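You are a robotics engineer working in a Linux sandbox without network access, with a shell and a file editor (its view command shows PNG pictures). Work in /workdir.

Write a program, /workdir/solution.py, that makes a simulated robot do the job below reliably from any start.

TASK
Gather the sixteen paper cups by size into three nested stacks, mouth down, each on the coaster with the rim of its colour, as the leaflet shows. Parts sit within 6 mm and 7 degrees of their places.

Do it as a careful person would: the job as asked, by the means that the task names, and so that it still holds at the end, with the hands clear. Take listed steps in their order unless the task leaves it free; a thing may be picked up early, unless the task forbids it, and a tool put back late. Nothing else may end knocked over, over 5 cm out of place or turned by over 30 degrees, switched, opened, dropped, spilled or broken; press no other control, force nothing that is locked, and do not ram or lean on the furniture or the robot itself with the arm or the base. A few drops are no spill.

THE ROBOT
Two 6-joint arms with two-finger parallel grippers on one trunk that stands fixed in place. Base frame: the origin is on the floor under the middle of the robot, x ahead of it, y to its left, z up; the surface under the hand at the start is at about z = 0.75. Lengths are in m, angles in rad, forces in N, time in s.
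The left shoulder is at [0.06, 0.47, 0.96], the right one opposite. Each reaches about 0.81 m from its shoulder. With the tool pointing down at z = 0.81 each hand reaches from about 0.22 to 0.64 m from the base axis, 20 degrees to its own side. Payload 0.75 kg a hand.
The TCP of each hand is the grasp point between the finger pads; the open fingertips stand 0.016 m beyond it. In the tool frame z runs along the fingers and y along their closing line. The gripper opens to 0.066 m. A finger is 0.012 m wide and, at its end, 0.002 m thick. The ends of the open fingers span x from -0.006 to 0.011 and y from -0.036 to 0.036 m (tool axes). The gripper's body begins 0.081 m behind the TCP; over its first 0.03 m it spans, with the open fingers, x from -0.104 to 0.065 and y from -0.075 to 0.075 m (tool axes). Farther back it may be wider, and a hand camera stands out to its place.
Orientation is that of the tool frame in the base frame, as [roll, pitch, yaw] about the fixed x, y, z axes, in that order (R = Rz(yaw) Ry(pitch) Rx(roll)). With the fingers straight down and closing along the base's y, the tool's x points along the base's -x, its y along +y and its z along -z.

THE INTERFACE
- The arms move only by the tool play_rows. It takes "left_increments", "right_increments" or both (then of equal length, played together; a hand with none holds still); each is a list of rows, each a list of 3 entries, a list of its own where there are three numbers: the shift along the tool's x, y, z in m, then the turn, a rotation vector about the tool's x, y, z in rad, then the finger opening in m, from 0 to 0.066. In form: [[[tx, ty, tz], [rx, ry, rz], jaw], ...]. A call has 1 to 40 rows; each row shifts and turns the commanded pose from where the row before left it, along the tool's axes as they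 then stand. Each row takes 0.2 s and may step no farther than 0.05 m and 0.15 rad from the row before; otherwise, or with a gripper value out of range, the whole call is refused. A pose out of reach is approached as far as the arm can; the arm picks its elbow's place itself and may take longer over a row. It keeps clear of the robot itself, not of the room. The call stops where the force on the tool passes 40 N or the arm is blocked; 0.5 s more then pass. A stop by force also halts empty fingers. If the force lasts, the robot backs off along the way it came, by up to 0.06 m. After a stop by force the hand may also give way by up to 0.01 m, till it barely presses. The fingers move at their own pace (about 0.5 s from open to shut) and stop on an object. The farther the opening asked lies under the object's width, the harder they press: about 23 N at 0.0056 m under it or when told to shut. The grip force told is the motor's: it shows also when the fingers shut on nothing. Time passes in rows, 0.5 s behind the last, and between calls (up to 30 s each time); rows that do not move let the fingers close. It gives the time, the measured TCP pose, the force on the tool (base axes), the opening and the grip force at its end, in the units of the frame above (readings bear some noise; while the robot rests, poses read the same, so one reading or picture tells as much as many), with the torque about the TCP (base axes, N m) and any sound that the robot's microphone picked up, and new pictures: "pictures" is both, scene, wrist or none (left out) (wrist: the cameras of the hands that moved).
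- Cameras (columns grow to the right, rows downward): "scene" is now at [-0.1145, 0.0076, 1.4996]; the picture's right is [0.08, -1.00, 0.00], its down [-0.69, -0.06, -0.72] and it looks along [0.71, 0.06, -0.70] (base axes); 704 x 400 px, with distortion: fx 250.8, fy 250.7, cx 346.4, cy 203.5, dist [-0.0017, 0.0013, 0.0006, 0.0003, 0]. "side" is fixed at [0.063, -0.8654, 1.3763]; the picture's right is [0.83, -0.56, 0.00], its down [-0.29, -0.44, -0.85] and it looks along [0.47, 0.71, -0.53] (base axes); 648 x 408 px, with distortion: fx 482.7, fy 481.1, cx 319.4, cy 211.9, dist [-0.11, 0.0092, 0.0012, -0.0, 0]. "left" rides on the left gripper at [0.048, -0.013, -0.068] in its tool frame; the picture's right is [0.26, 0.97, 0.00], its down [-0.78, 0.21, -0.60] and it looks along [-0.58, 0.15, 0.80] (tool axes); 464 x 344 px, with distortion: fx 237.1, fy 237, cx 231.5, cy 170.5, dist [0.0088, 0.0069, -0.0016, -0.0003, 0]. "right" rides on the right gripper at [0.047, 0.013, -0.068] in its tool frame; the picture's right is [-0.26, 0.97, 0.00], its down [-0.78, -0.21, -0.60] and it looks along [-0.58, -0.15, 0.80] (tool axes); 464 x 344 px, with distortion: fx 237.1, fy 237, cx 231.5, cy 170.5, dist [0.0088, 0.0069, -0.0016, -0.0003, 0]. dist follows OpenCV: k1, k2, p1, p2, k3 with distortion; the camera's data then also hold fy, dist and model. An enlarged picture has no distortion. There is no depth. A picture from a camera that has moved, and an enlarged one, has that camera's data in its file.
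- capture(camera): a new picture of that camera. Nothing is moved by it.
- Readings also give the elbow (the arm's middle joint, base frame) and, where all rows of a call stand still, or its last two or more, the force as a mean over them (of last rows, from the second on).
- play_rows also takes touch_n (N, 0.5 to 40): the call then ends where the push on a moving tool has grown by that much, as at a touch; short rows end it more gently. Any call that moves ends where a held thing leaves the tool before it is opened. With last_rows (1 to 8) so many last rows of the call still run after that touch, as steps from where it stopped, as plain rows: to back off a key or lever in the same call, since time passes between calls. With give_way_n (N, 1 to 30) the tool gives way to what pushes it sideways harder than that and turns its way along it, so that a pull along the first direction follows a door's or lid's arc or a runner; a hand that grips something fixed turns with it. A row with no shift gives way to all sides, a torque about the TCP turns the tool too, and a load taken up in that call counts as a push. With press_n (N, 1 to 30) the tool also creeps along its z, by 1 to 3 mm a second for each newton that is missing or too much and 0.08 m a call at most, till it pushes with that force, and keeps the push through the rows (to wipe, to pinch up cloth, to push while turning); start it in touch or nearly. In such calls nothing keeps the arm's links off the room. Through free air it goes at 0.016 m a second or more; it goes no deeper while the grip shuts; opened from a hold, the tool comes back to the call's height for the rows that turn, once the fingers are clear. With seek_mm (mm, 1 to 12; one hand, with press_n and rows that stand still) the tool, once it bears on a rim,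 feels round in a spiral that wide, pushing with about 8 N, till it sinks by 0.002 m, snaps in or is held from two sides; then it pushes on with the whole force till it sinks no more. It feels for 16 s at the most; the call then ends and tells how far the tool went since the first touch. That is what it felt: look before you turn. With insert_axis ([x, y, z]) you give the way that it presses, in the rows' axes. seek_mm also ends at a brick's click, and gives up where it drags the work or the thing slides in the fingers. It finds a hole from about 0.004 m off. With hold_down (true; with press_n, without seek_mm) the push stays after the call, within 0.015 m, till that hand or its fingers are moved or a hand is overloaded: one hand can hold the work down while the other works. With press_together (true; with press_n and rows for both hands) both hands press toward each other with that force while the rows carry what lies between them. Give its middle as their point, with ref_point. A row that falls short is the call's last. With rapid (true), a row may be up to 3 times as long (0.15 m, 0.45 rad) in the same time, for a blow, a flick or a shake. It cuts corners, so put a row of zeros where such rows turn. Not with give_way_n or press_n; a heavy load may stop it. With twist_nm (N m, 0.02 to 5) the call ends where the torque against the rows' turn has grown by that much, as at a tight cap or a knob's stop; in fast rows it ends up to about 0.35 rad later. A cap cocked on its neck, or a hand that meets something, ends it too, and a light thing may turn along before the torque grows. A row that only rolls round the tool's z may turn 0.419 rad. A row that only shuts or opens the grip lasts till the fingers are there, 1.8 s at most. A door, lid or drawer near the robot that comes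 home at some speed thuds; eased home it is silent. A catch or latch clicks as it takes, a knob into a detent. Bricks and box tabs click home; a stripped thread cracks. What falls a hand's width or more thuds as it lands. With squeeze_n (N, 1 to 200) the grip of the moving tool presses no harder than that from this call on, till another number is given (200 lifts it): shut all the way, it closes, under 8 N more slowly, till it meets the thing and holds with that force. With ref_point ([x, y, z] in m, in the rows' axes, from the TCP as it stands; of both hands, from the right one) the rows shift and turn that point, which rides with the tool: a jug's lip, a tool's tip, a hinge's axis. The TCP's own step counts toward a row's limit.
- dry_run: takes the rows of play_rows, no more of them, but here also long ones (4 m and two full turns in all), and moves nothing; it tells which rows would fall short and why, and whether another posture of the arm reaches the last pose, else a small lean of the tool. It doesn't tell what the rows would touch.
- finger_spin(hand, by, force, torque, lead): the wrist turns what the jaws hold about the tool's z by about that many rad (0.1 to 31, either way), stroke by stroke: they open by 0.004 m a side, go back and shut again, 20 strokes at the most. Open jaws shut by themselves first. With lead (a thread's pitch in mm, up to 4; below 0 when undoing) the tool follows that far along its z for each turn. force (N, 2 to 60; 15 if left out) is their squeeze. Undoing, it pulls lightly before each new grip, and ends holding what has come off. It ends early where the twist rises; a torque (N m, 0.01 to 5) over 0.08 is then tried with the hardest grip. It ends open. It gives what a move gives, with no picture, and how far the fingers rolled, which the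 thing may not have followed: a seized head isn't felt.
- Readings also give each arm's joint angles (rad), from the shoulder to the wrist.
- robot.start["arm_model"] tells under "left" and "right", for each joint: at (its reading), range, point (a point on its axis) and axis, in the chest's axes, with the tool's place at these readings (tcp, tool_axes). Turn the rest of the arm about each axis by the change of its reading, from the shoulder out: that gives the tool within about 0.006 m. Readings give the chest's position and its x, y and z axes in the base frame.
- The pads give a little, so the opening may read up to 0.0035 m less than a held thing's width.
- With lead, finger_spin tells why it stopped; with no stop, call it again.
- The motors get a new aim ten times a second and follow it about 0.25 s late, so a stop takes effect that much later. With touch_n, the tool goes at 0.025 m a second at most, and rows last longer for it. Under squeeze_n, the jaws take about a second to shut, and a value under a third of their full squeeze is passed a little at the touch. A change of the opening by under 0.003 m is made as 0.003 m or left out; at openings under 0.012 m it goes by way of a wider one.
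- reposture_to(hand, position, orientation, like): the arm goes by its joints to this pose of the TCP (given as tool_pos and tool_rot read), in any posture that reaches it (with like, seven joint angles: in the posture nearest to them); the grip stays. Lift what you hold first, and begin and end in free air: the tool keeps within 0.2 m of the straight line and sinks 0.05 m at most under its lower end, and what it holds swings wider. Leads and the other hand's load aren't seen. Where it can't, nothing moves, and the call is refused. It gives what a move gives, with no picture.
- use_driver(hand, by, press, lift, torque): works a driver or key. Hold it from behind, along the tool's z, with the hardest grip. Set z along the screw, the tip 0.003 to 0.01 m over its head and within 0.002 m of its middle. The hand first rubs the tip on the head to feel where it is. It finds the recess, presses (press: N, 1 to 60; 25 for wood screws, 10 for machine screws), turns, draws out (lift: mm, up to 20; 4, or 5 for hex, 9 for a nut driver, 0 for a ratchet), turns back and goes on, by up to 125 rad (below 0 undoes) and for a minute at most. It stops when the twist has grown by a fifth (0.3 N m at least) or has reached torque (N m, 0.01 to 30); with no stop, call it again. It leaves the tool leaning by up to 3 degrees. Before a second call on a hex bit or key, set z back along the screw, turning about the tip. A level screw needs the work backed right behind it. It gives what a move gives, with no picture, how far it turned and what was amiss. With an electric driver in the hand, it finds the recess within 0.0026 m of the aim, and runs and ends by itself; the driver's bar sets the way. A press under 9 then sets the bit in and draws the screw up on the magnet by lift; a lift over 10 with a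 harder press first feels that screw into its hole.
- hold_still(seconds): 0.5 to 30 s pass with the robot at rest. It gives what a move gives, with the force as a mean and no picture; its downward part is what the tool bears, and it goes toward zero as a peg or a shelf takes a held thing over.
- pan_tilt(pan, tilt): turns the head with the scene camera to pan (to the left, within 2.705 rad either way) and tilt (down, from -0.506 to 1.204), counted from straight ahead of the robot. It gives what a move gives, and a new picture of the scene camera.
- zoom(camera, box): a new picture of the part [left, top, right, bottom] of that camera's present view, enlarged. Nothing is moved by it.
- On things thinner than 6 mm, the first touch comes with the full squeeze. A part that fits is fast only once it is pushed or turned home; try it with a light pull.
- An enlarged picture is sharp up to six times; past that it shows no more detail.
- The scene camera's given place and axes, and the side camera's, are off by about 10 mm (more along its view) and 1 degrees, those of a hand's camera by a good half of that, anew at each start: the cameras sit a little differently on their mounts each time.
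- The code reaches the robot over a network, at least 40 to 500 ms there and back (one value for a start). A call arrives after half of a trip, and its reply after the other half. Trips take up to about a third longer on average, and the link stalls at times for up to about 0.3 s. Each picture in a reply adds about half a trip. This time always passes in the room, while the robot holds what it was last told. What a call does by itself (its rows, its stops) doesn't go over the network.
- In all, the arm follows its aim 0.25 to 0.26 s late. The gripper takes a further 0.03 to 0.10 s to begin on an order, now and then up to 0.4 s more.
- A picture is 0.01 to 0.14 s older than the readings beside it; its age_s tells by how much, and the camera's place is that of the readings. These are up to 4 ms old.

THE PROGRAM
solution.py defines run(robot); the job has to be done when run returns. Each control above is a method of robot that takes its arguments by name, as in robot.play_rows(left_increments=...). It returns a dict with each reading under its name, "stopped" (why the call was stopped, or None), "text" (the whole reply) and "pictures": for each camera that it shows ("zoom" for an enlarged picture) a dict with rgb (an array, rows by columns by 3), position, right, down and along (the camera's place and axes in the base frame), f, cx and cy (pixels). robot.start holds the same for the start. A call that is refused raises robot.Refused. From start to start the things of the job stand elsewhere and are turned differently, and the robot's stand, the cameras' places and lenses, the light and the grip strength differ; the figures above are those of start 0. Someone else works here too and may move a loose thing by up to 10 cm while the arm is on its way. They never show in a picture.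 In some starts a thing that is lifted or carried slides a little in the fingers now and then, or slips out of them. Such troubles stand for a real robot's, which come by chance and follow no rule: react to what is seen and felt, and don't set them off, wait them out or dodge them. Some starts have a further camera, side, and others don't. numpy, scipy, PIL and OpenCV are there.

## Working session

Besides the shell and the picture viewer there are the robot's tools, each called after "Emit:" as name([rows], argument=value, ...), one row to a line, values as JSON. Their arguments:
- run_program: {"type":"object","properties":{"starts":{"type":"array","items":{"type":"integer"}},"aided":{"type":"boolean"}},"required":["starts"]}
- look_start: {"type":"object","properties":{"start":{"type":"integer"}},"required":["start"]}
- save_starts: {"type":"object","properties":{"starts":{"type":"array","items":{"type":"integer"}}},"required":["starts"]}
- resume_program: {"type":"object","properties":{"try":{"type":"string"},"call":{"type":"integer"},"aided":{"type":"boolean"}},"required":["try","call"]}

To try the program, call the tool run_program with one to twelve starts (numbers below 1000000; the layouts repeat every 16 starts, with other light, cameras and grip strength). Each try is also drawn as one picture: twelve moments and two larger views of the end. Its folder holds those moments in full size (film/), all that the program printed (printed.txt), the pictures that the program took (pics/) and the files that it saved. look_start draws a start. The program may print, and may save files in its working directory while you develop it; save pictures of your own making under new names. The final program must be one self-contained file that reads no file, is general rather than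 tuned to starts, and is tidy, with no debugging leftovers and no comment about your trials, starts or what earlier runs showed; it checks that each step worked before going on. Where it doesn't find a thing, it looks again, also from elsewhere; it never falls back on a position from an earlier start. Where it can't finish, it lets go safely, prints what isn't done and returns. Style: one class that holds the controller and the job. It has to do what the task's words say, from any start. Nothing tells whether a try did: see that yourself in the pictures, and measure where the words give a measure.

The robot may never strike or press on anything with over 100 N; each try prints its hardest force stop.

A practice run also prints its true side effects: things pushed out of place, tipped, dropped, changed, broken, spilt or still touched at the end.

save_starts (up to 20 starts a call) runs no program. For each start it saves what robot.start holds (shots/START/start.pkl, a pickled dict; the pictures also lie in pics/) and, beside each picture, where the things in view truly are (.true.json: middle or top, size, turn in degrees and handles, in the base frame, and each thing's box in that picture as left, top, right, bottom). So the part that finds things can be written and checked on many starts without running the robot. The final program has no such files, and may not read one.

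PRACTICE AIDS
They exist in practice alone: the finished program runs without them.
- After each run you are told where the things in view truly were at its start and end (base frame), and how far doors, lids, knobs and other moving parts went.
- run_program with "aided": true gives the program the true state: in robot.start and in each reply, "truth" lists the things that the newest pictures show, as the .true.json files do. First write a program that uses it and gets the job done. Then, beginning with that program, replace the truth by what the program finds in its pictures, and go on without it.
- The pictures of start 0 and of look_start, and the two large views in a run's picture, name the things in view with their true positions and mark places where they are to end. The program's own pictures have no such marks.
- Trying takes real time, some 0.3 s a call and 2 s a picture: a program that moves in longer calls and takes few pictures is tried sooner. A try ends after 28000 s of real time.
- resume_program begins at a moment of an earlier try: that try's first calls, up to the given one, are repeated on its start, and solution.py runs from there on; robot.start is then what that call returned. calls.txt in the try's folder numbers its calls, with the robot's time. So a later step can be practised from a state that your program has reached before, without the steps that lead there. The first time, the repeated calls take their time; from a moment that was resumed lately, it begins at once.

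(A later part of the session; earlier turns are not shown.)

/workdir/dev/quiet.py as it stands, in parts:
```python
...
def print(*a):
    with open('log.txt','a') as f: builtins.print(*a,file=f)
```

Emit:
run_program(starts=[52,53,54,55,56,57,58,59,60,61,62,63])

```text
start 52: the program ran to its end; ended at 1561 s after 1048 calls; force stops 0; side effects: none; picture: runs/024_start52/film.png
truly, at the start (base frame, m): 
truly, at the end (base frame, m): coaster board middle [0.483, -0.025, 0.756], turned -90.0 degrees; large paper cup middle [0.486, 0.07, 0.82], turned -90.0 degrees; large paper cup middle [0.486, 0.07, 0.836], turned 63.0 degrees; large paper cup middle [0.486, 0.07, 0.844], turned -133.0 degrees; large paper cup middle [0.485, 0.07, 0.812], turned 30.0 degrees; large paper cup middle [0.486, 0.07, 0.828], turned 93.0 degrees; large paper cup middle [0.485, 0.07, 0.804], turned -150.0 degrees; medium paper cup middle [0.484, -0.03, 0.805], turned -109.0 degrees; medium paper cup middle [0.484, -0.03, 0.797], turned -44.0 degrees; medium paper cup middle [0.484, -0.03, 0.813], turned -36.0 degrees; medium paper cup middle [0.484, -0.029, 0.829], turned -50.0 degrees; medium paper cup middle [0.484, -0.029, 0.821], turned -50.0 degrees; small paper cup middle [0.485, -0.125, 0.796], turned -109.0 degrees; small paper cup middle [0.485, -0.126, 0.788], turned -49.0 degrees; small paper cup middle [0.484, -0.125, 0.812], turned -49.0 degrees; small paper cup middle [0.484, -0.125, 0.82], turned 71.0 degrees
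the left arm was stopped: stopped in row 23 (left hand): the held thing left the tool; the commanded pose is now the measured one

start 53: the program ran to its end; ended at 1383 s after 1050 calls; force stops 0; side effects: none; picture: runs/024_start53/film.png
truly, at the start (base frame, m): 
truly, at the end (base frame, m): coaster board middle [0.483, -0.125, 0.756], turned -90.0 degrees; large paper cup middle [0.485, -0.028, 0.836], turned -42.0 degrees; large paper cup middle [0.484, -0.028, 0.828], turned 33.0 degrees; large paper cup middle [0.485, -0.028, 0.844], turned 63.0 degrees; large paper cup middle [0.484, -0.028, 0.82], turned 55.0 degrees; large paper cup middle [0.484, -0.028, 0.812], turned 145.0 degrees; large paper cup middle [0.484, -0.028, 0.804], turned 115.0 degrees; medium paper cup middle [0.484, -0.129, 0.797], turned -137.0 degrees; medium paper cup middle [0.484, -0.128, 0.805], turned 13.0 degrees; medium paper cup middle [0.484, -0.129, 0.821], turned -47.0 degrees; medium paper cup middle [0.484, -0.128, 0.813], turned 58.0 degrees; medium paper cup middle [0.484, -0.129, 0.829], turned 58.0 degrees; small paper cup middle [0.485, -0.224, 0.788], turned -77.0 degrees; small paper cup middle [0.486, -0.224, 0.796], turned -17.0 degrees; small paper cup middle [0.486, -0.224, 0.812], turned -32.0 degrees; small paper cup middle [0.486, -0.224, 0.82], turned 88.0 degrees

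start 54: the program ran to its end; ended at 1610 s after 1146 calls; force stops 0; side effects: none; picture: runs/024_start54/film.png
truly, at the start (base frame, m): 
truly, at the end (base frame, m): coaster board middle [0.483, 0.025, 0.756], turned -90.0 degrees; large paper cup middle [0.484, 0.121, 0.812], turned -106.0 degrees; large paper cup middle [0.484, 0.121, 0.828], turned 118.0 degrees; large paper cup middle [0.485, 0.121, 0.844], turned -137.0 degrees; large paper cup middle [0.483, 0.121, 0.804], turned 41.0 degrees; large paper cup middle [0.485, 0.121, 0.836], turned -167.0 degrees; large paper cup middle [0.484, 0.121, 0.82], turned 58.0 degrees; medium paper cup middle [0.484, 0.022, 0.805], turned 179.0 degrees; medium paper cup middle [0.484, 0.022, 0.797], turned 44.0 degrees; medium paper cup middle [0.483, 0.022, 0.813], turned 44.0 degrees; medium paper cup middle [0.483, 0.022, 0.829], turned 45.0 degrees; medium paper cup middle [0.483, 0.022, 0.821], turned -135.0 degrees; small paper cup middle [0.484, -0.075, 0.804], turned -147.0 degrees; small paper cup middle [0.483, -0.075, 0.788], turned -57.0 degrees; small paper cup middle [0.484, -0.075, 0.812], turned -57.0 degrees; small paper cup middle [0.484, -0.075, 0.82], turned 93.0 degrees
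the white cup is not where it was

start 55: the program ran to its end; ended at 1582 s after 1097 calls; force stops 0; side effects: none; picture: runs/024_start55/film.png
truly, at the start (base frame, m): 
truly, at the end (base frame, m): coaster board middle [0.484, -0.125, 0.756], turned -90.0 degrees; large paper cup middle [0.484, -0.028, 0.828], turned -24.0 degrees; large paper cup middle [0.484, -0.028, 0.82], turned -23.0 degrees; large paper cup middle [0.484, -0.028, 0.844], turned -31.0 degrees; large paper cup middle [0.484, -0.028, 0.812], turned 52.0 degrees; large paper cup middle [0.484, -0.029, 0.804], turned 112.0 degrees; large paper cup middle [0.484, -0.028, 0.836], turned -166.0 degrees; medium paper cup middle [0.485, -0.128, 0.797], turned -128.0 degrees; medium paper cup middle [0.485, -0.129, 0.805], turned -23.0 degrees; medium paper cup middle [0.486, -0.129, 0.813], turned -53.0 degrees; medium paper cup middle [0.486, -0.129, 0.821], turned 87.0 degrees; medium paper cup middle [0.486, -0.129, 0.829], turned 117.0 degrees; small paper cup middle [0.485, -0.224, 0.796], turned -95.0 degrees; small paper cup middle [0.485, -0.224, 0.804], turned -4.0 degrees; small paper cup middle [0.485, -0.225, 0.812], turned -64.0 degrees; small paper cup middle [0.485, -0.225, 0.82], turned 72.0 degrees

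start 56: the program ran to its end; ended at 1660 s after 1084 calls; force stops 0; side effects: none; picture: runs/024_start56/film.png
truly, at the start (base frame, m): 
truly, at the end (base frame, m): coaster board middle [0.483, -0.125, 0.756], turned -90.0 degrees; large paper cup middle [0.484, -0.029, 0.828], turned -143.0 degrees; large paper cup middle [0.483, -0.029, 0.812], turned -7.0 degrees; large paper cup middle [0.483, -0.029, 0.844], turned -25.0 degrees; large paper cup middle [0.483, -0.029, 0.82], turned 52.0 degrees; large paper cup middle [0.483, -0.029, 0.804], turned 143.0 degrees; large paper cup middle [0.484, -0.029, 0.836], turned 82.0 degrees; medium paper cup middle [0.485, -0.129, 0.797], turned -96.0 degrees; medium paper cup middle [0.485, -0.129, 0.805], turned 8.0 degrees; medium paper cup middle [0.485, -0.129, 0.813], turned -37.0 degrees; medium paper cup middle [0.486, -0.129, 0.829], turned 98.0 degrees; medium paper cup middle [0.486, -0.129, 0.821], turned 53.0 degrees; small paper cup middle [0.485, -0.225, 0.788], turned -109.0 degrees; small paper cup middle [0.485, -0.225, 0.796], turned -19.0 degrees; small paper cup middle [0.485, -0.225, 0.812], turned -49.0 degrees; small paper cup middle [0.486, -0.225, 0.82], turned 71.0 degrees

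start 57: the program ran to its end; ended at 1631 s after 1044 calls; force stops 0; side effects: none; picture: runs/024_start57/film.png
truly, at the start (base frame, m): 
truly, at the end (base frame, m): coaster board middle [0.483, -0.125, 0.756], turned -90.0 degrees; large paper cup middle [0.485, -0.029, 0.836], turned -23.0 degrees; large paper cup middle [0.485, -0.029, 0.828], turned 36.0 degrees; large paper cup middle [0.485, -0.029, 0.844], turned 37.0 degrees; large paper cup middle [0.485, -0.03, 0.82], turned 52.0 degrees; large paper cup middle [0.485, -0.03, 0.812], turned 112.0 degrees; large paper cup middle [0.484, -0.029, 0.804], turned 114.0 degrees; medium paper cup middle [0.485, -0.129, 0.797], turned -108.0 degrees; medium paper cup middle [0.486, -0.128, 0.805], turned -2.0 degrees; medium paper cup middle [0.486, -0.128, 0.813], turned -46.0 degrees; medium paper cup middle [0.487, -0.128, 0.821], turned 105.0 degrees; medium paper cup middle [0.487, -0.128, 0.829], turned 15.0 degrees; small paper cup middle [0.485, -0.226, 0.788], turned -80.0 degrees; small paper cup middle [0.486, -0.225, 0.804], turned -5.0 degrees; small paper cup middle [0.486, -0.225, 0.812], turned -35.0 degrees; small paper cup middle [0.486, -0.225, 0.82], turned 70.0 degrees

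start 58: the program ran to its end; ended at 1386 s after 1059 calls; force stops 0; side effects: none; picture: runs/024_start58/film.png
truly, at the start (base frame, m): 
truly, at the end (base frame, m): coaster board middle [0.483, -0.125, 0.756], turned -90.0 degrees; large paper cup middle [0.484, -0.031, 0.828], turned -159.0 degrees; large paper cup middle [0.483, -0.031, 0.82], turned 51.0 degrees; large paper cup middle [0.484, -0.031, 0.844], turned 33.0 degrees; large paper cup middle [0.483, -0.03, 0.812], turned 51.0 degrees; large paper cup middle [0.483, -0.03, 0.804], turned 111.0 degrees; large paper cup middle [0.484, -0.031, 0.836], turned 108.0 degrees; medium paper cup middle [0.482, -0.129, 0.797], turned -123.0 degrees; medium paper cup middle [0.483, -0.129, 0.805], turned 29.0 degrees; medium paper cup middle [0.483, -0.129, 0.821], turned 49.0 degrees; medium paper cup middle [0.483, -0.129, 0.813], turned 74.0 degrees; medium paper cup middle [0.483, -0.129, 0.829], turned 139.0 degrees; small paper cup middle [0.484, -0.224, 0.788], turned -91.0 degrees; small paper cup middle [0.484, -0.224, 0.796], turned -1.0 degrees; small paper cup middle [0.485, -0.224, 0.812], turned -1.0 degrees; small paper cup middle [0.485, -0.224, 0.82], turned 74.0 degrees

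start 59: the program ran to its end; ended at 1725 s after 1040 calls; force stops 0; side effects: none; picture: runs/024_start59/film.png
truly, at the start (base frame, m): 
truly, at the end (base frame, m): coaster board middle [0.483, 0.025, 0.756], turned -90.0 degrees; large paper cup middle [0.484, 0.122, 0.812], turned -117.0 degrees; large paper cup middle [0.485, 0.122, 0.836], turned 125.0 degrees; large paper cup middle [0.485, 0.122, 0.844], turned -100.0 degrees; large paper cup middle [0.484, 0.121, 0.804], turned 34.0 degrees; large paper cup middle [0.485, 0.122, 0.828], turned 154.0 degrees; large paper cup middle [0.485, 0.122, 0.82], turned 139.0 degrees; medium paper cup middle [0.484, 0.021, 0.805], turned 178.0 degrees; medium paper cup middle [0.484, 0.021, 0.797], turned 28.0 degrees; medium paper cup middle [0.484, 0.021, 0.813], turned 13.0 degrees; medium paper cup middle [0.484, 0.021, 0.829], turned -3.0 degrees; medium paper cup middle [0.484, 0.021, 0.821], turned 102.0 degrees; small paper cup middle [0.484, -0.075, 0.804], turned -105.0 degrees; small paper cup middle [0.484, -0.075, 0.796], turned -60.0 degrees; small paper cup middle [0.484, -0.075, 0.812], turned -66.0 degrees; small paper cup middle [0.484, -0.075, 0.82], turned 84.0 degrees

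start 60: the program ran to its end; ended at 1620 s after 1077 calls; force stops 0; side effects: none; picture: runs/024_start60/film.png
truly, at the start (base frame, m): 
truly, at the end (base frame, m): coaster board middle [0.483, -0.025, 0.756], turned -90.0 degrees; large paper cup middle [0.483, 0.071, 0.82], turned -81.0 degrees; large paper cup middle [0.483, 0.071, 0.836], turned 116.0 degrees; large paper cup middle [0.483, 0.071, 0.844], turned -4.0 degrees; large paper cup middle [0.483, 0.071, 0.812], turned 37.0 degrees; large paper cup middle [0.483, 0.071, 0.828], turned 175.0 degrees; large paper cup middle [0.483, 0.071, 0.804], turned -173.0 degrees; medium paper cup middle [0.484, -0.03, 0.805], turned -118.0 degrees; medium paper cup middle [0.484, -0.03, 0.797], turned -27.0 degrees; medium paper cup middle [0.485, -0.03, 0.813], turned 122.0 degrees; medium paper cup middle [0.485, -0.03, 0.829], turned 61.0 degrees; medium paper cup middle [0.485, -0.03, 0.821], turned 46.0 degrees; small paper cup middle [0.485, -0.126, 0.796], turned -110.0 degrees; small paper cup middle [0.484, -0.126, 0.788], turned -36.0 degrees; small paper cup middle [0.485, -0.125, 0.812], turned -45.0 degrees; small paper cup middle [0.485, -0.125, 0.82], turned 87.0 degrees

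start 61: the program ran to its end; ended at 1724 s after 1093 calls; force stops 0; side effects: none; picture: runs/024_start61/film.png
truly, at the start (base frame, m): 
truly, at the end (base frame, m): coaster board middle [0.483, -0.025, 0.756], turned -90.0 degrees; large paper cup middle [0.484, 0.071, 0.82], turned -93.0 degrees; large paper cup middle [0.485, 0.071, 0.836], turned 89.0 degrees; large paper cup middle [0.485, 0.071, 0.844], turned 59.0 degrees; large paper cup middle [0.484, 0.071, 0.812], turned 41.0 degrees; large paper cup middle [0.484, 0.071, 0.828], turned 147.0 degrees; large paper cup middle [0.483, 0.071, 0.804], turned -139.0 degrees; medium paper cup middle [0.484, -0.029, 0.805], turned 103.0 degrees; medium paper cup middle [0.485, -0.029, 0.797], turned -32.0 degrees; medium paper cup middle [0.484, -0.029, 0.813], turned 75.0 degrees; medium paper cup middle [0.484, -0.029, 0.829], turned 45.0 degrees; medium paper cup middle [0.484, -0.029, 0.821], turned 105.0 degrees; small paper cup middle [0.485, -0.124, 0.788], turned -101.0 degrees; small paper cup middle [0.485, -0.124, 0.796], turned -13.0 degrees; small paper cup middle [0.486, -0.124, 0.812], turned -43.0 degrees; small paper cup middle [0.486, -0.124, 0.82], turned 50.0 degrees
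the white cup is not where it was

start 62: the program ran to its end; ended at 1764 s after 1109 calls; force stops 0; side effects: none; picture: runs/024_start62/film.png
truly, at the start (base frame, m): 
truly, at the end (base frame, m): coaster board middle [0.485, -0.124, 0.756], turned -90.0 degrees; large paper cup middle [0.485, -0.027, 0.828], turned -22.0 degrees; large paper cup middle [0.485, -0.027, 0.82], turned -37.0 degrees; large paper cup middle [0.484, -0.027, 0.844], turned -31.0 degrees; large paper cup middle [0.485, -0.028, 0.812], turned 51.0 degrees; large paper cup middle [0.485, -0.027, 0.804], turned 141.0 degrees; large paper cup middle [0.484, -0.027, 0.836], turned 113.0 degrees; medium paper cup middle [0.486, -0.127, 0.797], turned -100.0 degrees; medium paper cup middle [0.486, -0.127, 0.805], turned -9.0 degrees; medium paper cup middle [0.485, -0.128, 0.821], turned -83.0 degrees; medium paper cup middle [0.485, -0.127, 0.813], turned 97.0 degrees; medium paper cup middle [0.485, -0.128, 0.829], turned -128.0 degrees; small paper cup middle [0.487, -0.224, 0.788], turned -90.0 degrees; small paper cup middle [0.487, -0.224, 0.796], turned -15.0 degrees; small paper cup middle [0.487, -0.224, 0.812], turned 14.0 degrees; small paper cup middle [0.487, -0.224, 0.82], turned 74.0 degrees
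the white cup is not where it was

start 63: the program ran to its end; ended at 1429 s after 1098 calls; force stops 0; side effects: none; picture: runs/024_start63/film.png
truly, at the start (base frame, m): 
truly, at the end (base frame, m): coaster board middle [0.483, -0.125, 0.756], turned -90.0 degrees; large paper cup middle [0.483, -0.029, 0.828], turned -48.0 degrees; large paper cup middle [0.483, -0.029, 0.82], turned 41.0 degrees; large paper cup middle [0.483, -0.03, 0.844], turned -32.0 degrees; large paper cup middle [0.483, -0.029, 0.812], turned 41.0 degrees; large paper cup middle [0.482, -0.029, 0.804], turned 128.0 degrees; large paper cup middle [0.483, -0.03, 0.836], turned 73.0 degrees; medium paper cup middle [0.485, -0.129, 0.797], turned -100.0 degrees; medium paper cup middle [0.485, -0.129, 0.805], turned -10.0 degrees; medium paper cup middle [0.485, -0.129, 0.813], turned -130.0 degrees; medium paper cup middle [0.486, -0.129, 0.821], turned 109.0 degrees; medium paper cup middle [0.486, -0.129, 0.829], turned -131.0 degrees; small paper cup middle [0.485, -0.225, 0.788], turned -103.0 degrees; small paper cup middle [0.485, -0.225, 0.796], turned -35.0 degrees; small paper cup middle [0.485, -0.225, 0.812], turned -49.0 degrees; small paper cup middle [0.485, -0.225, 0.82], turned 71.0 degrees
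```

```bash
cd /workdir; for s in $(seq 52 63); do echo "== $s: $(cat runs/024_start$s/printed.txt | cut -c1-150)"; done; ls runs/024_start52 runs/024_start52/film; python -c "
from PIL import Image
print(Image.open('runs/024_start52/film.png').size)"; cp solution.py dev/bak/final_024.py
```

```text
== 52: the left arm was stopped: stopped in row 23 (left hand): the held thing left the tool; the commanded pose is now the measured one
== 53: 
== 54: the white cup is not where it was
== 55: 
== 56: 
== 57: 
== 58: 
== 59: 
== 60: 
== 61: the white cup is not where it was
== 62: the white cup is not where it was
== 63: 
runs/024_start52:
calls.txt
film
film.png
pics
printed.txt
solution.py

runs/024_start52/film:
00_0s.png
01_46s.png
02_79s.png
03_144s.png
04_235s.png
05_364s.png
06_521s.png
07_711s.png
08_913s.png
09_1122s.png
10_1311s.png
11_1561s.png
(1280, 1000)
```

View /workdir/runs/024_start52/film.png

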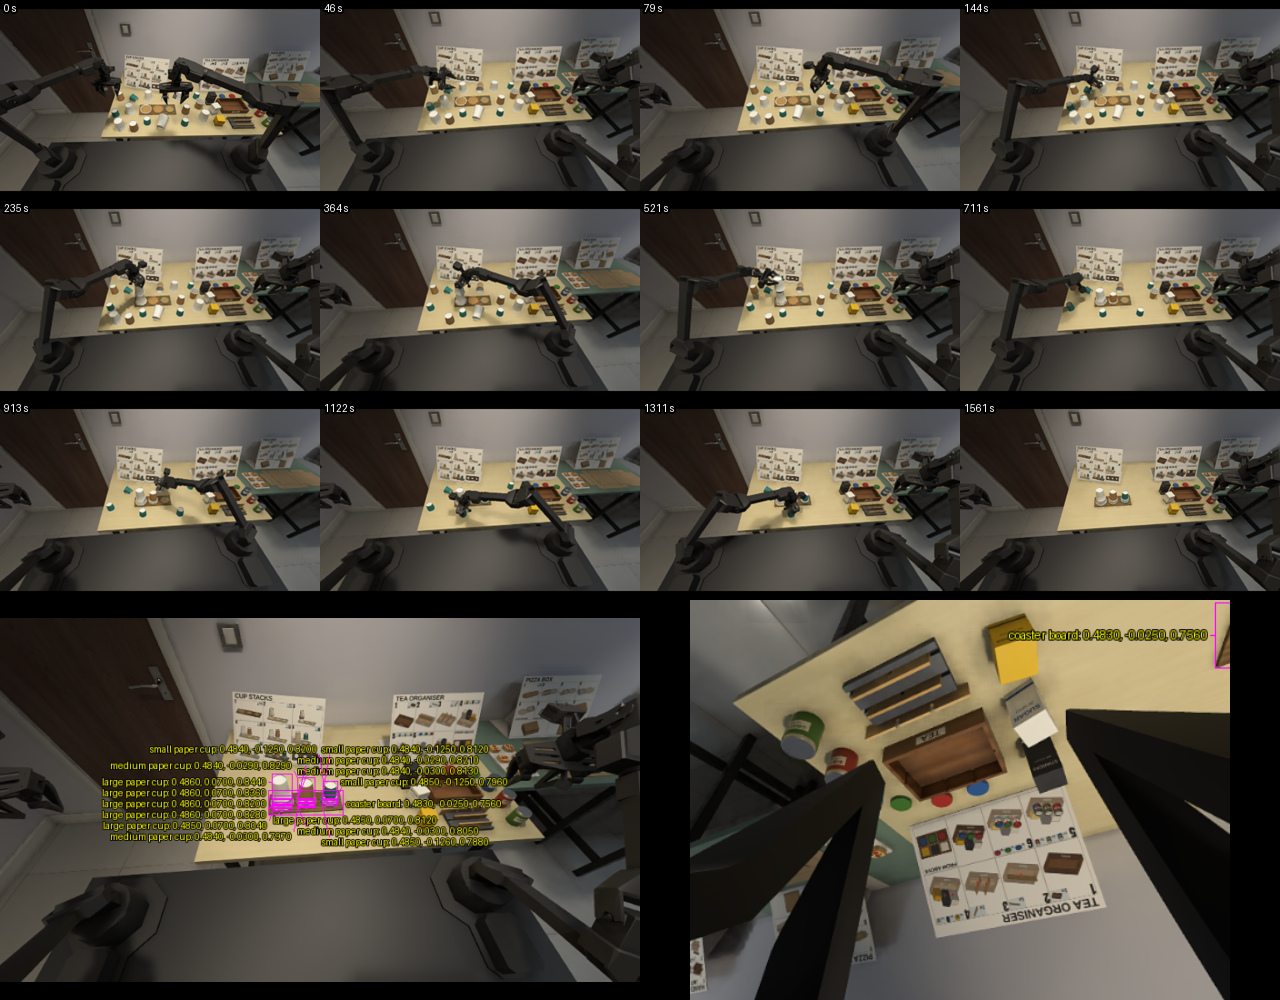

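```bash
cd /workdir; ls runs/024_start52/pics | tail -6; ls runs/024_start52/pics | wc -l; tail -5 runs/024_start52/calls.txt | cut -c1-200; python - <<'EOF'
import glob,cv2,numpy as np
ims=[]
for s in range(52,64):
    fs=sorted(glob.glob(f'runs/024_start{s}/pics/*zoom*.png'),key=lambda f:int(f.split('/')[-1].split('_')[0]))
    if not fs: fs=sorted(glob.glob(f'runs/024_start{s}/film/*.png'))
    im=cv2.imread(fs[-1]); print(fs[-1],im.shape)
    im=cv2.resize(im,(560,318),interpolation=cv2.INTER_AREA); cv2.putText(im,str(s),(5,22),0,0.8,(0,0,255),2); ims.append(im)
cv2.imwrite('pics/ends_024.png',np.vstack([np.hstack(ims[i:i+3]) for i in range(0,12,3)]))
EOF
```

```text
984_zoom.json
984_zoom.png
993_right.json
993_right.png
994_zoom.json
994_zoom.png
706
1044 1558.2 s reposture_to
1045 1559.3 s play_rows
1046 1559.5 s zoom
1047 1560.3 s zoom
1048 1560.7 s zoom
runs/024_start52/pics/1111_zoom.png (397, 704, 3)
runs/024_start53/pics/1112_zoom.png (397, 704, 3)
runs/024_start54/pics/1210_zoom.png (397, 704, 3)
runs/024_start55/pics/1162_zoom.png (397, 704, 3)
runs/024_start56/pics/1150_zoom.png (397, 704, 3)
runs/024_start57/pics/1109_zoom.png (397, 704, 3)
runs/024_start58/pics/1122_zoom.png (397, 704, 3)
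runs/024_start59/pics/1107_zoom.png (397, 704, 3)
runs/024_start60/pics/1142_zoom.png (397, 704, 3)
runs/024_start61/pics/1161_zoom.png (397, 704, 3)
runs/024_start62/pics/1176_zoom.png (397, 704, 3)
runs/024_start63/pics/1159_zoom.png (397, 704, 3)
```

View /workdir/pics/ends_024.png

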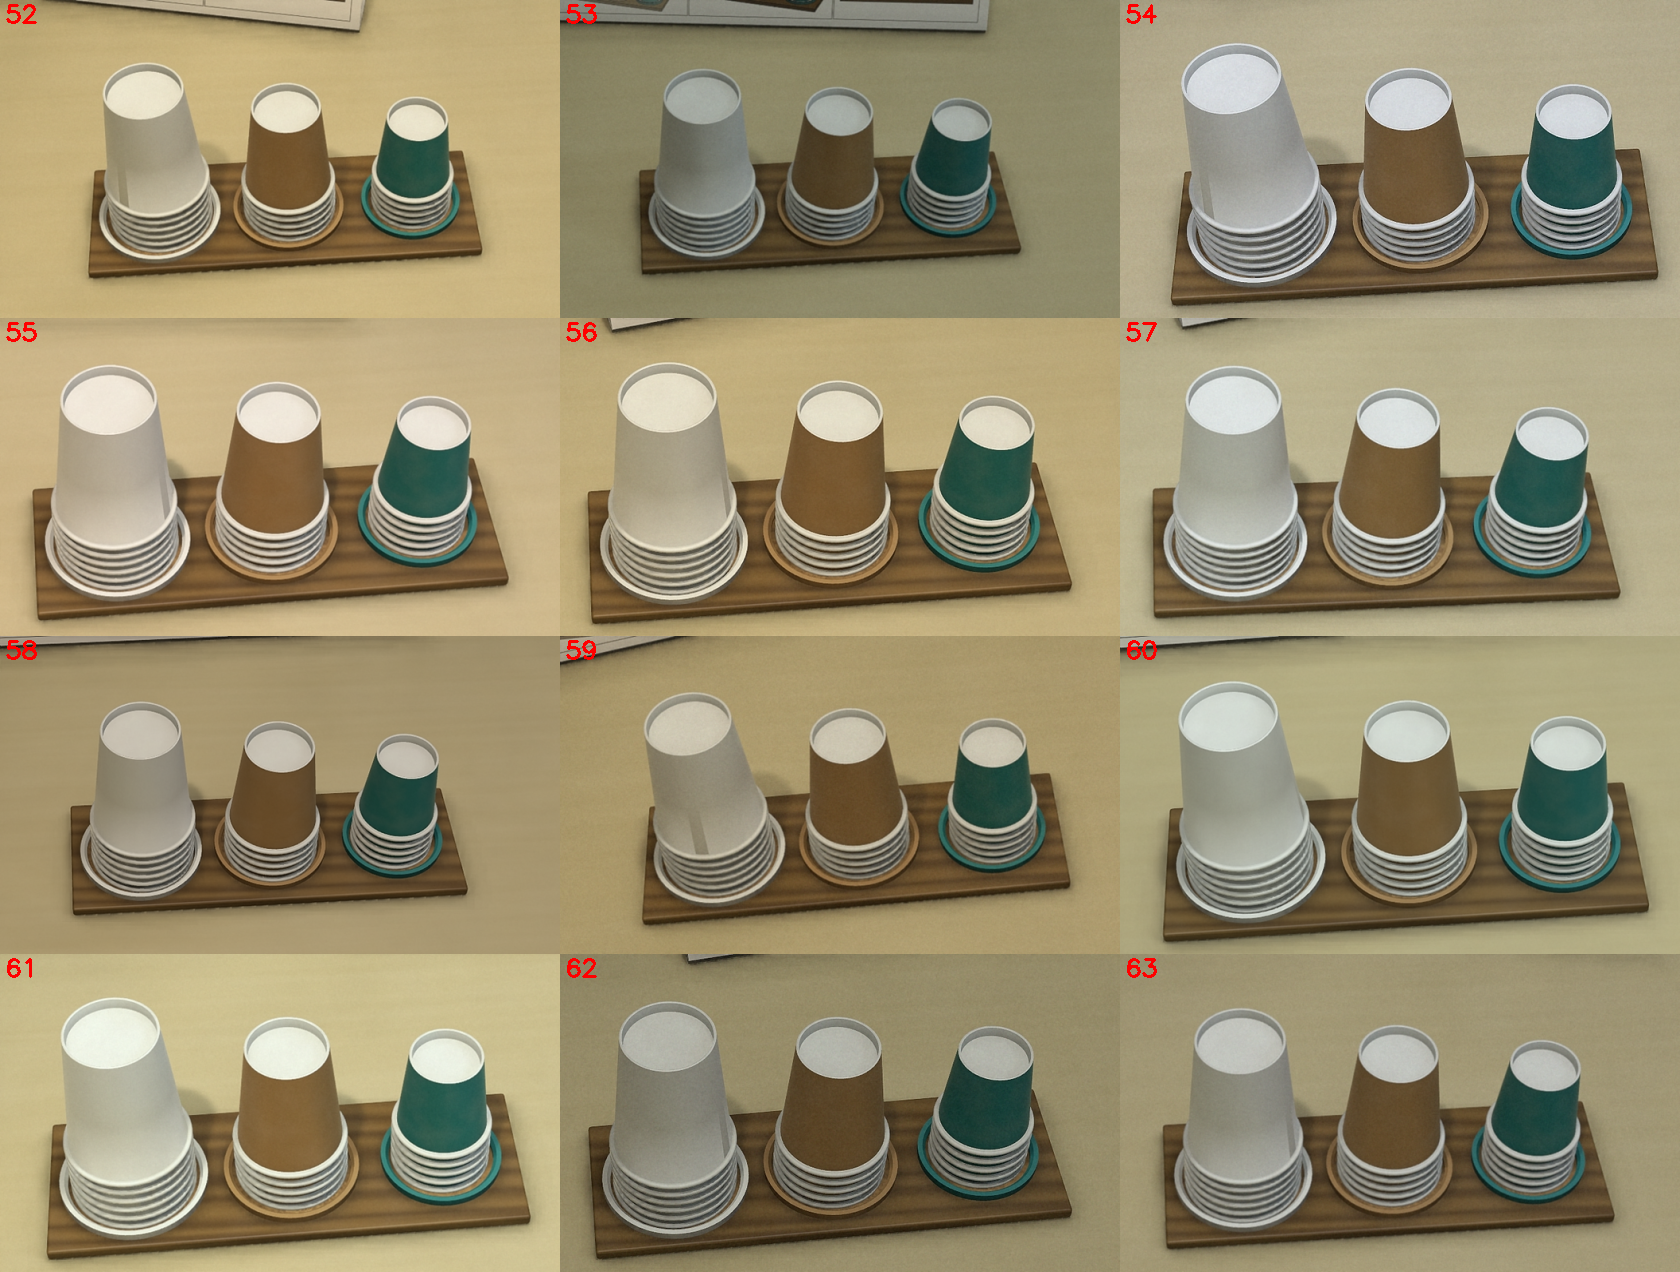

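Emit:
run_program(starts=[64,65,66,67,68,69,70,71,80,81,82,83])

```text
start 64: the program ran to its end; ended at 1740 s after 1124 calls; force stops 0; side effects: none; picture: runs/025_start64/film.png
truly, at the start (base frame, m): 
truly, at the end (base frame, m): coaster board middle [0.483, -0.125, 0.756], turned -90.0 degrees; large paper cup middle [0.48, -0.029, 0.828], turned -26.0 degrees; large paper cup middle [0.481, -0.029, 0.82], turned 4.0 degrees; large paper cup middle [0.48, -0.029, 0.844], turned -27.0 degrees; large paper cup middle [0.481, -0.029, 0.812], turned 49.0 degrees; large paper cup middle [0.481, -0.03, 0.804], turned -176.0 degrees; large paper cup middle [0.48, -0.029, 0.836], turned -147.0 degrees; medium paper cup middle [0.484, -0.129, 0.805], turned -133.0 degrees; medium paper cup middle [0.484, -0.13, 0.797], turned 18.0 degrees; medium paper cup middle [0.484, -0.129, 0.813], turned -43.0 degrees; medium paper cup middle [0.485, -0.129, 0.829], turned 107.0 degrees; medium paper cup middle [0.485, -0.129, 0.821], turned 2.0 degrees; small paper cup middle [0.484, -0.226, 0.796], turned -117.0 degrees; small paper cup middle [0.485, -0.225, 0.804], turned -26.0 degrees; small paper cup middle [0.485, -0.225, 0.812], turned -57.0 degrees; small paper cup middle [0.485, -0.225, 0.82], turned 78.0 degrees

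start 65: the program ran to its end; ended at 1641 s after 1144 calls; force stops 0; side effects: none; picture: runs/025_start65/film.png
truly, at the start (base frame, m): 
truly, at the end (base frame, m): coaster board middle [0.483, -0.125, 0.756], turned -90.0 degrees; large paper cup middle [0.483, -0.029, 0.828], turned 0.0 degrees; large paper cup middle [0.483, -0.029, 0.804], turned -31.0 degrees; large paper cup middle [0.483, -0.029, 0.844], turned 45.0 degrees; large paper cup middle [0.483, -0.029, 0.82], turned 30.0 degrees; large paper cup middle [0.483, -0.029, 0.812], turned 103.0 degrees; large paper cup middle [0.483, -0.029, 0.836], turned -165.0 degrees; medium paper cup middle [0.484, -0.13, 0.797], turned -94.0 degrees; medium paper cup middle [0.484, -0.13, 0.805], turned -17.0 degrees; medium paper cup middle [0.484, -0.13, 0.813], turned -46.0 degrees; medium paper cup middle [0.485, -0.13, 0.821], turned 60.0 degrees; medium paper cup middle [0.485, -0.13, 0.829], turned 0.0 degrees; small paper cup middle [0.485, -0.226, 0.788], turned -95.0 degrees; small paper cup middle [0.485, -0.226, 0.796], turned -20.0 degrees; small paper cup middle [0.486, -0.226, 0.812], turned 0.0 degrees; small paper cup middle [0.486, -0.226, 0.82], turned 60.0 degrees
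the white cup is not where it was

start 66: the program ran to its end; ended at 1548 s after 1108 calls; force stops 0; side effects: none; picture: runs/025_start66/film.png
truly, at the start (base frame, m): 
truly, at the end (base frame, m): coaster board middle [0.483, -0.125, 0.756], turned -90.0 degrees; large paper cup middle [0.484, -0.028, 0.828], turned -146.0 degrees; large paper cup middle [0.484, -0.028, 0.82], turned -26.0 degrees; large paper cup middle [0.484, -0.028, 0.844], turned 79.0 degrees; large paper cup middle [0.484, -0.028, 0.812], turned 49.0 degrees; large paper cup middle [0.484, -0.027, 0.804], turned 125.0 degrees; large paper cup middle [0.484, -0.028, 0.836], turned 79.0 degrees; medium paper cup middle [0.485, -0.129, 0.805], turned -107.0 degrees; medium paper cup middle [0.485, -0.129, 0.797], turned -17.0 degrees; medium paper cup middle [0.484, -0.129, 0.813], turned -17.0 degrees; medium paper cup middle [0.484, -0.129, 0.829], turned 103.0 degrees; medium paper cup middle [0.484, -0.129, 0.821], turned -92.0 degrees; small paper cup middle [0.484, -0.225, 0.788], turned -94.0 degrees; small paper cup middle [0.483, -0.225, 0.796], turned -3.0 degrees; small paper cup middle [0.484, -0.225, 0.812], turned -18.0 degrees; small paper cup middle [0.484, -0.225, 0.82], turned 72.0 degrees
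the brown cup has shifted on the way down
the teal cup is not where it was

start 67: the program ran to its end; ended at 1526 s after 1036 calls; force stops 0; side effects: none; picture: runs/025_start67/film.png
truly, at the start (base frame, m): 
truly, at the end (base frame, m): coaster board middle [0.483, -0.025, 0.756], turned -90.0 degrees; large paper cup middle [0.486, 0.07, 0.82], turned -91.0 degrees; large paper cup middle [0.486, 0.07, 0.836], turned 79.0 degrees; large paper cup middle [0.486, 0.07, 0.844], turned -131.0 degrees; large paper cup middle [0.485, 0.07, 0.812], turned 42.0 degrees; large paper cup middle [0.486, 0.07, 0.828], turned 138.0 degrees; large paper cup middle [0.485, 0.07, 0.804], turned -169.0 degrees; medium paper cup middle [0.484, -0.028, 0.805], turned -103.0 degrees; medium paper cup middle [0.484, -0.027, 0.797], turned -30.0 degrees; medium paper cup middle [0.484, -0.028, 0.813], turned 77.0 degrees; medium paper cup middle [0.484, -0.028, 0.829], turned 62.0 degrees; medium paper cup middle [0.484, -0.028, 0.821], turned 107.0 degrees; small paper cup middle [0.485, -0.125, 0.804], turned -123.0 degrees; small paper cup middle [0.485, -0.124, 0.788], turned -33.0 degrees; small paper cup middle [0.486, -0.125, 0.812], turned -63.0 degrees; small paper cup middle [0.486, -0.125, 0.82], turned 73.0 degrees
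the white cup is not where it was

start 68: the program ran to its end; ended at 1695 s after 1110 calls; force stops 0; side effects: none; picture: runs/025_start68/film.png
truly, at the start (base frame, m): 
truly, at the end (base frame, m): coaster board middle [0.483, -0.025, 0.756], turned -90.0 degrees; large paper cup middle [0.483, 0.071, 0.82], turned -93.0 degrees; large paper cup middle [0.483, 0.071, 0.836], turned 71.0 degrees; large paper cup middle [0.483, 0.071, 0.844], turned -4.0 degrees; large paper cup middle [0.483, 0.071, 0.812], turned 28.0 degrees; large paper cup middle [0.483, 0.071, 0.828], turned 86.0 degrees; large paper cup middle [0.482, 0.071, 0.804], turned -167.0 degrees; medium paper cup middle [0.483, -0.029, 0.805], turned -121.0 degrees; medium paper cup middle [0.483, -0.029, 0.797], turned -46.0 degrees; medium paper cup middle [0.484, -0.028, 0.813], turned -33.0 degrees; medium paper cup middle [0.484, -0.028, 0.829], turned 72.0 degrees; medium paper cup middle [0.484, -0.028, 0.821], turned -78.0 degrees; small paper cup middle [0.485, -0.124, 0.796], turned -98.0 degrees; small paper cup middle [0.485, -0.124, 0.788], turned -51.0 degrees; small paper cup middle [0.486, -0.124, 0.812], turned -53.0 degrees; small paper cup middle [0.486, -0.124, 0.82], turned 67.0 degrees

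start 69: the program ran to its end; ended at 1914 s after 1055 calls; force stops 0; side effects: none; picture: runs/025_start69/film.png
truly, at the start (base frame, m): 
truly, at the end (base frame, m): coaster board middle [0.483, -0.125, 0.756], turned -90.0 degrees; large paper cup middle [0.484, -0.03, 0.836], turned -35.0 degrees; large paper cup middle [0.484, -0.03, 0.828], turned 55.0 degrees; large paper cup middle [0.484, -0.03, 0.844], turned 25.0 degrees; large paper cup middle [0.484, -0.03, 0.82], turned 55.0 degrees; large paper cup middle [0.483, -0.03, 0.812], turned 129.0 degrees; large paper cup middle [0.483, -0.029, 0.804], turned 115.0 degrees; medium paper cup middle [0.484, -0.131, 0.797], turned -121.0 degrees; medium paper cup middle [0.483, -0.131, 0.805], turned 12.0 degrees; medium paper cup middle [0.484, -0.131, 0.821], turned -47.0 degrees; medium paper cup middle [0.484, -0.131, 0.813], turned 73.0 degrees; medium paper cup middle [0.484, -0.131, 0.829], turned 58.0 degrees; small paper cup middle [0.486, -0.224, 0.788], turned -90.0 degrees; small paper cup middle [0.486, -0.225, 0.796], turned -15.0 degrees; small paper cup middle [0.485, -0.225, 0.812], turned -23.0 degrees; small paper cup middle [0.485, -0.225, 0.82], turned 82.0 degrees

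start 70: the program ran to its end; ended at 1742 s after 1144 calls; force stops 0; side effects: none; picture: runs/025_start70/film.png
truly, at the start (base frame, m): 
truly, at the end (base frame, m): coaster board middle [0.483, 0.025, 0.756], turned -90.0 degrees; large paper cup middle [0.486, 0.12, 0.82], turned -103.0 degrees; large paper cup middle [0.486, 0.121, 0.828], turned 119.0 degrees; large paper cup middle [0.486, 0.121, 0.844], turned -137.0 degrees; large paper cup middle [0.485, 0.12, 0.812], turned 32.0 degrees; large paper cup middle [0.486, 0.121, 0.836], turned -167.0 degrees; large paper cup middle [0.485, 0.121, 0.804], turned -150.0 degrees; medium paper cup middle [0.484, 0.021, 0.805], turned 180.0 degrees; medium paper cup middle [0.483, 0.021, 0.797], turned 46.0 degrees; medium paper cup middle [0.484, 0.021, 0.813], turned 29.0 degrees; medium paper cup middle [0.484, 0.021, 0.829], turned 43.0 degrees; medium paper cup middle [0.484, 0.021, 0.821], turned -167.0 degrees; small paper cup middle [0.484, -0.074, 0.804], turned -110.0 degrees; small paper cup middle [0.484, -0.074, 0.796], turned -114.0 degrees; small paper cup middle [0.485, -0.074, 0.812], turned -66.0 degrees; small paper cup middle [0.485, -0.074, 0.82], turned 99.0 degrees
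the brown cup is not where it was
the right arm was stopped: stopped in row 29 (right hand): the held thing left the tool; the commanded pose is now the measured one

start 71: the program ran to its end; ended at 1469 s after 1058 calls; force stops 0; side effects: none; picture: runs/025_start71/film.png
truly, at the start (base frame, m): 
truly, at the end (base frame, m): coaster board middle [0.483, -0.125, 0.756], turned -90.0 degrees; large paper cup middle [0.486, -0.029, 0.828], turned -28.0 degrees; large paper cup middle [0.486, -0.029, 0.82], turned -26.0 degrees; large paper cup middle [0.487, -0.029, 0.844], turned 77.0 degrees; large paper cup middle [0.486, -0.029, 0.812], turned 50.0 degrees; large paper cup middle [0.485, -0.029, 0.804], turned 111.0 degrees; large paper cup middle [0.486, -0.029, 0.836], turned -163.0 degrees; medium paper cup middle [0.485, -0.129, 0.797], turned -130.0 degrees; medium paper cup middle [0.485, -0.129, 0.805], turned -24.0 degrees; medium paper cup middle [0.485, -0.129, 0.813], turned -54.0 degrees; medium paper cup middle [0.486, -0.129, 0.821], turned 88.0 degrees; medium paper cup middle [0.486, -0.129, 0.829], turned 133.0 degrees; small paper cup middle [0.484, -0.225, 0.796], turned -94.0 degrees; small paper cup middle [0.484, -0.225, 0.804], turned 11.0 degrees; small paper cup middle [0.485, -0.225, 0.812], turned -64.0 degrees; small paper cup middle [0.485, -0.225, 0.82], turned 71.0 degrees

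start 80: the program ran to its end; ended at 1717 s after 1127 calls; force stops 0; side effects: none; picture: runs/025_start80/film.png
truly, at the start (base frame, m): 
truly, at the end (base frame, m): coaster board middle [0.483, -0.125, 0.756], turned -90.0 degrees; large paper cup middle [0.483, -0.029, 0.828], turned -28.0 degrees; large paper cup middle [0.483, -0.029, 0.82], turned -27.0 degrees; large paper cup middle [0.483, -0.029, 0.844], turned -28.0 degrees; large paper cup middle [0.483, -0.029, 0.812], turned 48.0 degrees; large paper cup middle [0.483, -0.029, 0.804], turned 170.0 degrees; large paper cup middle [0.483, -0.029, 0.836], turned -148.0 degrees; medium paper cup middle [0.484, -0.129, 0.805], turned -133.0 degrees; medium paper cup middle [0.484, -0.129, 0.797], turned 18.0 degrees; medium paper cup middle [0.485, -0.129, 0.813], turned -28.0 degrees; medium paper cup middle [0.484, -0.129, 0.829], turned 92.0 degrees; medium paper cup middle [0.484, -0.129, 0.821], turned 2.0 degrees; small paper cup middle [0.485, -0.224, 0.796], turned -113.0 degrees; small paper cup middle [0.485, -0.224, 0.804], turned -9.0 degrees; small paper cup middle [0.486, -0.224, 0.812], turned -40.0 degrees; small paper cup middle [0.486, -0.224, 0.82], turned 80.0 degrees

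start 81: the program ran to its end; ended at 1900 s after 1095 calls; force stops 0; side effects: none; picture: runs/025_start81/film.png
truly, at the start (base frame, m): 
truly, at the end (base frame, m): coaster board middle [0.483, -0.125, 0.756], turned -90.0 degrees; large paper cup middle [0.484, -0.03, 0.828], turned -1.0 degrees; large paper cup middle [0.484, -0.03, 0.812], turned -32.0 degrees; large paper cup middle [0.484, -0.03, 0.844], turned 34.0 degrees; large paper cup middle [0.484, -0.03, 0.82], turned 44.0 degrees; large paper cup middle [0.483, -0.03, 0.804], turned 102.0 degrees; large paper cup middle [0.484, -0.03, 0.836], turned -161.0 degrees; medium paper cup middle [0.484, -0.128, 0.797], turned -96.0 degrees; medium paper cup middle [0.484, -0.128, 0.805], turned -21.0 degrees; medium paper cup middle [0.484, -0.129, 0.821], turned -51.0 degrees; medium paper cup middle [0.484, -0.129, 0.813], turned 99.0 degrees; medium paper cup middle [0.484, -0.129, 0.829], turned 9.0 degrees; small paper cup middle [0.483, -0.226, 0.788], turned -95.0 degrees; small paper cup middle [0.483, -0.225, 0.796], turned -20.0 degrees; small paper cup middle [0.483, -0.225, 0.812], turned 11.0 degrees; small paper cup middle [0.483, -0.225, 0.82], turned 56.0 degrees
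the white cup is not where it was

start 82: the program did not end by itself; ended at 1310 s after 927 calls; force stops 0; side effects: none; picture: runs/025_start82/film.png
truly, at the start (base frame, m): 
truly, at the end (base frame, m): coaster board middle [0.482, -0.126, 0.756], turned -90.0 degrees; large paper cup middle [0.482, -0.03, 0.828], turned 9.0 degrees; large paper cup middle [0.482, -0.03, 0.82], turned -21.0 degrees; large paper cup middle [0.482, -0.03, 0.844], turned -36.0 degrees; large paper cup middle [0.482, -0.03, 0.812], turned 53.0 degrees; large paper cup middle [0.482, -0.03, 0.804], turned 127.0 degrees; large paper cup middle [0.482, -0.03, 0.836], turned 84.0 degrees; medium paper cup middle [0.483, -0.13, 0.805], turned -101.0 degrees; medium paper cup middle [0.483, -0.13, 0.797], turned -11.0 degrees; medium paper cup middle [0.483, -0.13, 0.813], turned -20.0 degrees; medium paper cup middle [0.483, -0.13, 0.829], turned 100.0 degrees; medium paper cup middle [0.483, -0.13, 0.821], turned -80.0 degrees; small paper cup middle [0.482, -0.227, 0.788], turned -95.0 degrees; small paper cup middle [0.483, -0.227, 0.796], turned -5.0 degrees; small paper cup middle [0.459, 0.208, 0.78], turned 21.0 degrees; small paper cup middle [0.631, 0.085, 0.776], turned 134.0 degrees

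start 83: the program ran to its end; ended at 1712 s after 1075 calls; force stops 0; side effects: none; picture: runs/025_start83/film.png
truly, at the start (base frame, m): 
truly, at the end (base frame, m): coaster board middle [0.483, -0.025, 0.756], turned -90.0 degrees; large paper cup middle [0.483, 0.07, 0.82], turned -91.0 degrees; large paper cup middle [0.483, 0.07, 0.836], turned 75.0 degrees; large paper cup middle [0.483, 0.07, 0.844], turned 0.0 degrees; large paper cup middle [0.483, 0.07, 0.812], turned 43.0 degrees; large paper cup middle [0.483, 0.07, 0.828], turned 135.0 degrees; large paper cup middle [0.483, 0.071, 0.804], turned -168.0 degrees; medium paper cup middle [0.486, -0.029, 0.805], turned -98.0 degrees; medium paper cup middle [0.485, -0.029, 0.797], turned -28.0 degrees; medium paper cup middle [0.486, -0.029, 0.813], turned 79.0 degrees; medium paper cup middle [0.486, -0.029, 0.829], turned 64.0 degrees; medium paper cup middle [0.486, -0.029, 0.821], turned 109.0 degrees; small paper cup middle [0.485, -0.125, 0.804], turned -126.0 degrees; small paper cup middle [0.484, -0.125, 0.788], turned -34.0 degrees; small paper cup middle [0.485, -0.125, 0.812], turned -65.0 degrees; small paper cup middle [0.485, -0.125, 0.82], turned 85.0 degrees
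```

```bash
cd /workdir; ls -la runs/025_start82; cat runs/025_start82/printed.txt; echo ---; tail -25 runs/025_start82/calls.txt | cut -c1-200; ls -la --time-style=full-iso runs/025_start82/pics | sort -k6,7 | tail -8; for s in 80 81 82 83; do ls -la --time-style=full-iso runs/025_start$s/pics | sort -k6,7 | sed -n '3p;$p'; done; df -h /workdir /tmp; free -m; dmesg 2>/dev/null | tail
```

```text
total 1404
drwxr-xr-x   4 agent agent    4096 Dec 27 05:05 .
drwxr-xr-x 123 agent agent    4096 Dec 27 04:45 ..
-rw-r--r--   1 agent agent   19334 Jan  1  1970 calls.txt
drwxr-xr-x   2 agent agent    4096 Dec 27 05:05 film
-rw-r--r--   1 agent agent 1269366 Jan  1  1970 film.png
drwxr-xr-x   2 agent agent   24576 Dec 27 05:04 pics
-rw-r--r--   1 agent agent       0 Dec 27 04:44 printed.txt
-rw-r--r--   1 agent agent  103212 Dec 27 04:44 solution.py
---
903 1279.8 s zoom
904 1284.6 s play_rows
905 1285.9 s play_rows
906 1286.0 s capture
907 1286.2 s zoom
908 1288.4 s play_rows
909 1289.4 s play_rows
910 1289.6 s capture
911 1289.8 s zoom
912 1291.5 s play_rows
913 1293.8 s play_rows
914 1294.8 s play_rows
915 1295.0 s capture
916 1295.3 s zoom
917 1297.8 s play_rows
918 1298.8 s play_rows
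919 1301.5 s play_rows
920 1302.5 s play_rows
921 1302.7 s capture
922 1307.1 s play_rows
923 1307.9 s reposture_to
924 1308.8 s play_rows
925 1308.9 s zoom
926 1309.8 s zoom
927 1310.1 s zoom
-rw-r--r-- 1 agent agent 351867 1970-01-01 00:00:00.000000000 +0000 220_zoom.png
-rw-r--r-- 1 agent agent 352878 1970-01-01 00:00:00.000000000 +0000 167_zoom.png
-rw-r--r-- 1 agent agent 354034 1970-01-01 00:00:00.000000000 +0000 109_zoom.png
-rw-r--r-- 1 agent agent 354529 1970-01-01 00:00:00.000000000 +0000 008_zoom.png
-rw-r--r-- 1 agent agent 359775 1970-01-01 00:00:00.000000000 +0000 000_scene.png
-rw-r--r-- 1 agent agent 399488 1970-01-01 00:00:00.000000000 +0000 000_side.png
drwxr-xr-x 2 agent agent  24576 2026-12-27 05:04:40.909546778 +0000 .
drwxr-xr-x 4 agent agent   4096 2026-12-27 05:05:08.277547778 +0000 ..
-rw-r--r-- 1 agent agent    195 1970-01-01 00:00:00.000000000 +0000 369_zoom.json
drwxr-xr-x 4 agent agent   4096 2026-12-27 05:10:36.017559756 +0000 ..
-rw-r--r-- 1 agent agent    199 1970-01-01 00:00:00.000000000 +0000 1016_zoom.json
drwxr-xr-x 4 agent agent   4096 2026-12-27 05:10:34.369559696 +0000 ..
-rw-r--r-- 1 agent agent    194 1970-01-01 00:00:00.000000000 +0000 406_zoom.json
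drwxr-xr-x 4 agent agent   4096 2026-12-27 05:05:08.277547778 +0000 ..
-rw-r--r-- 1 agent agent    199 1970-01-01 00:00:00.000000000 +0000 1003_zoom.json
drwxr-xr-x 4 agent agent   4096 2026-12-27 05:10:12.269558889 +0000 ..
Filesystem      Size  Used Avail Use% Mounted on
/dev/vda        252G   14G   68G  18% /
/dev/vda        252G   14G   68G  18% /
               total        used        free      shared  buff/cache   available
Mem:            3984         388        3362          13         501        3595
Swap:              0           0           0
```

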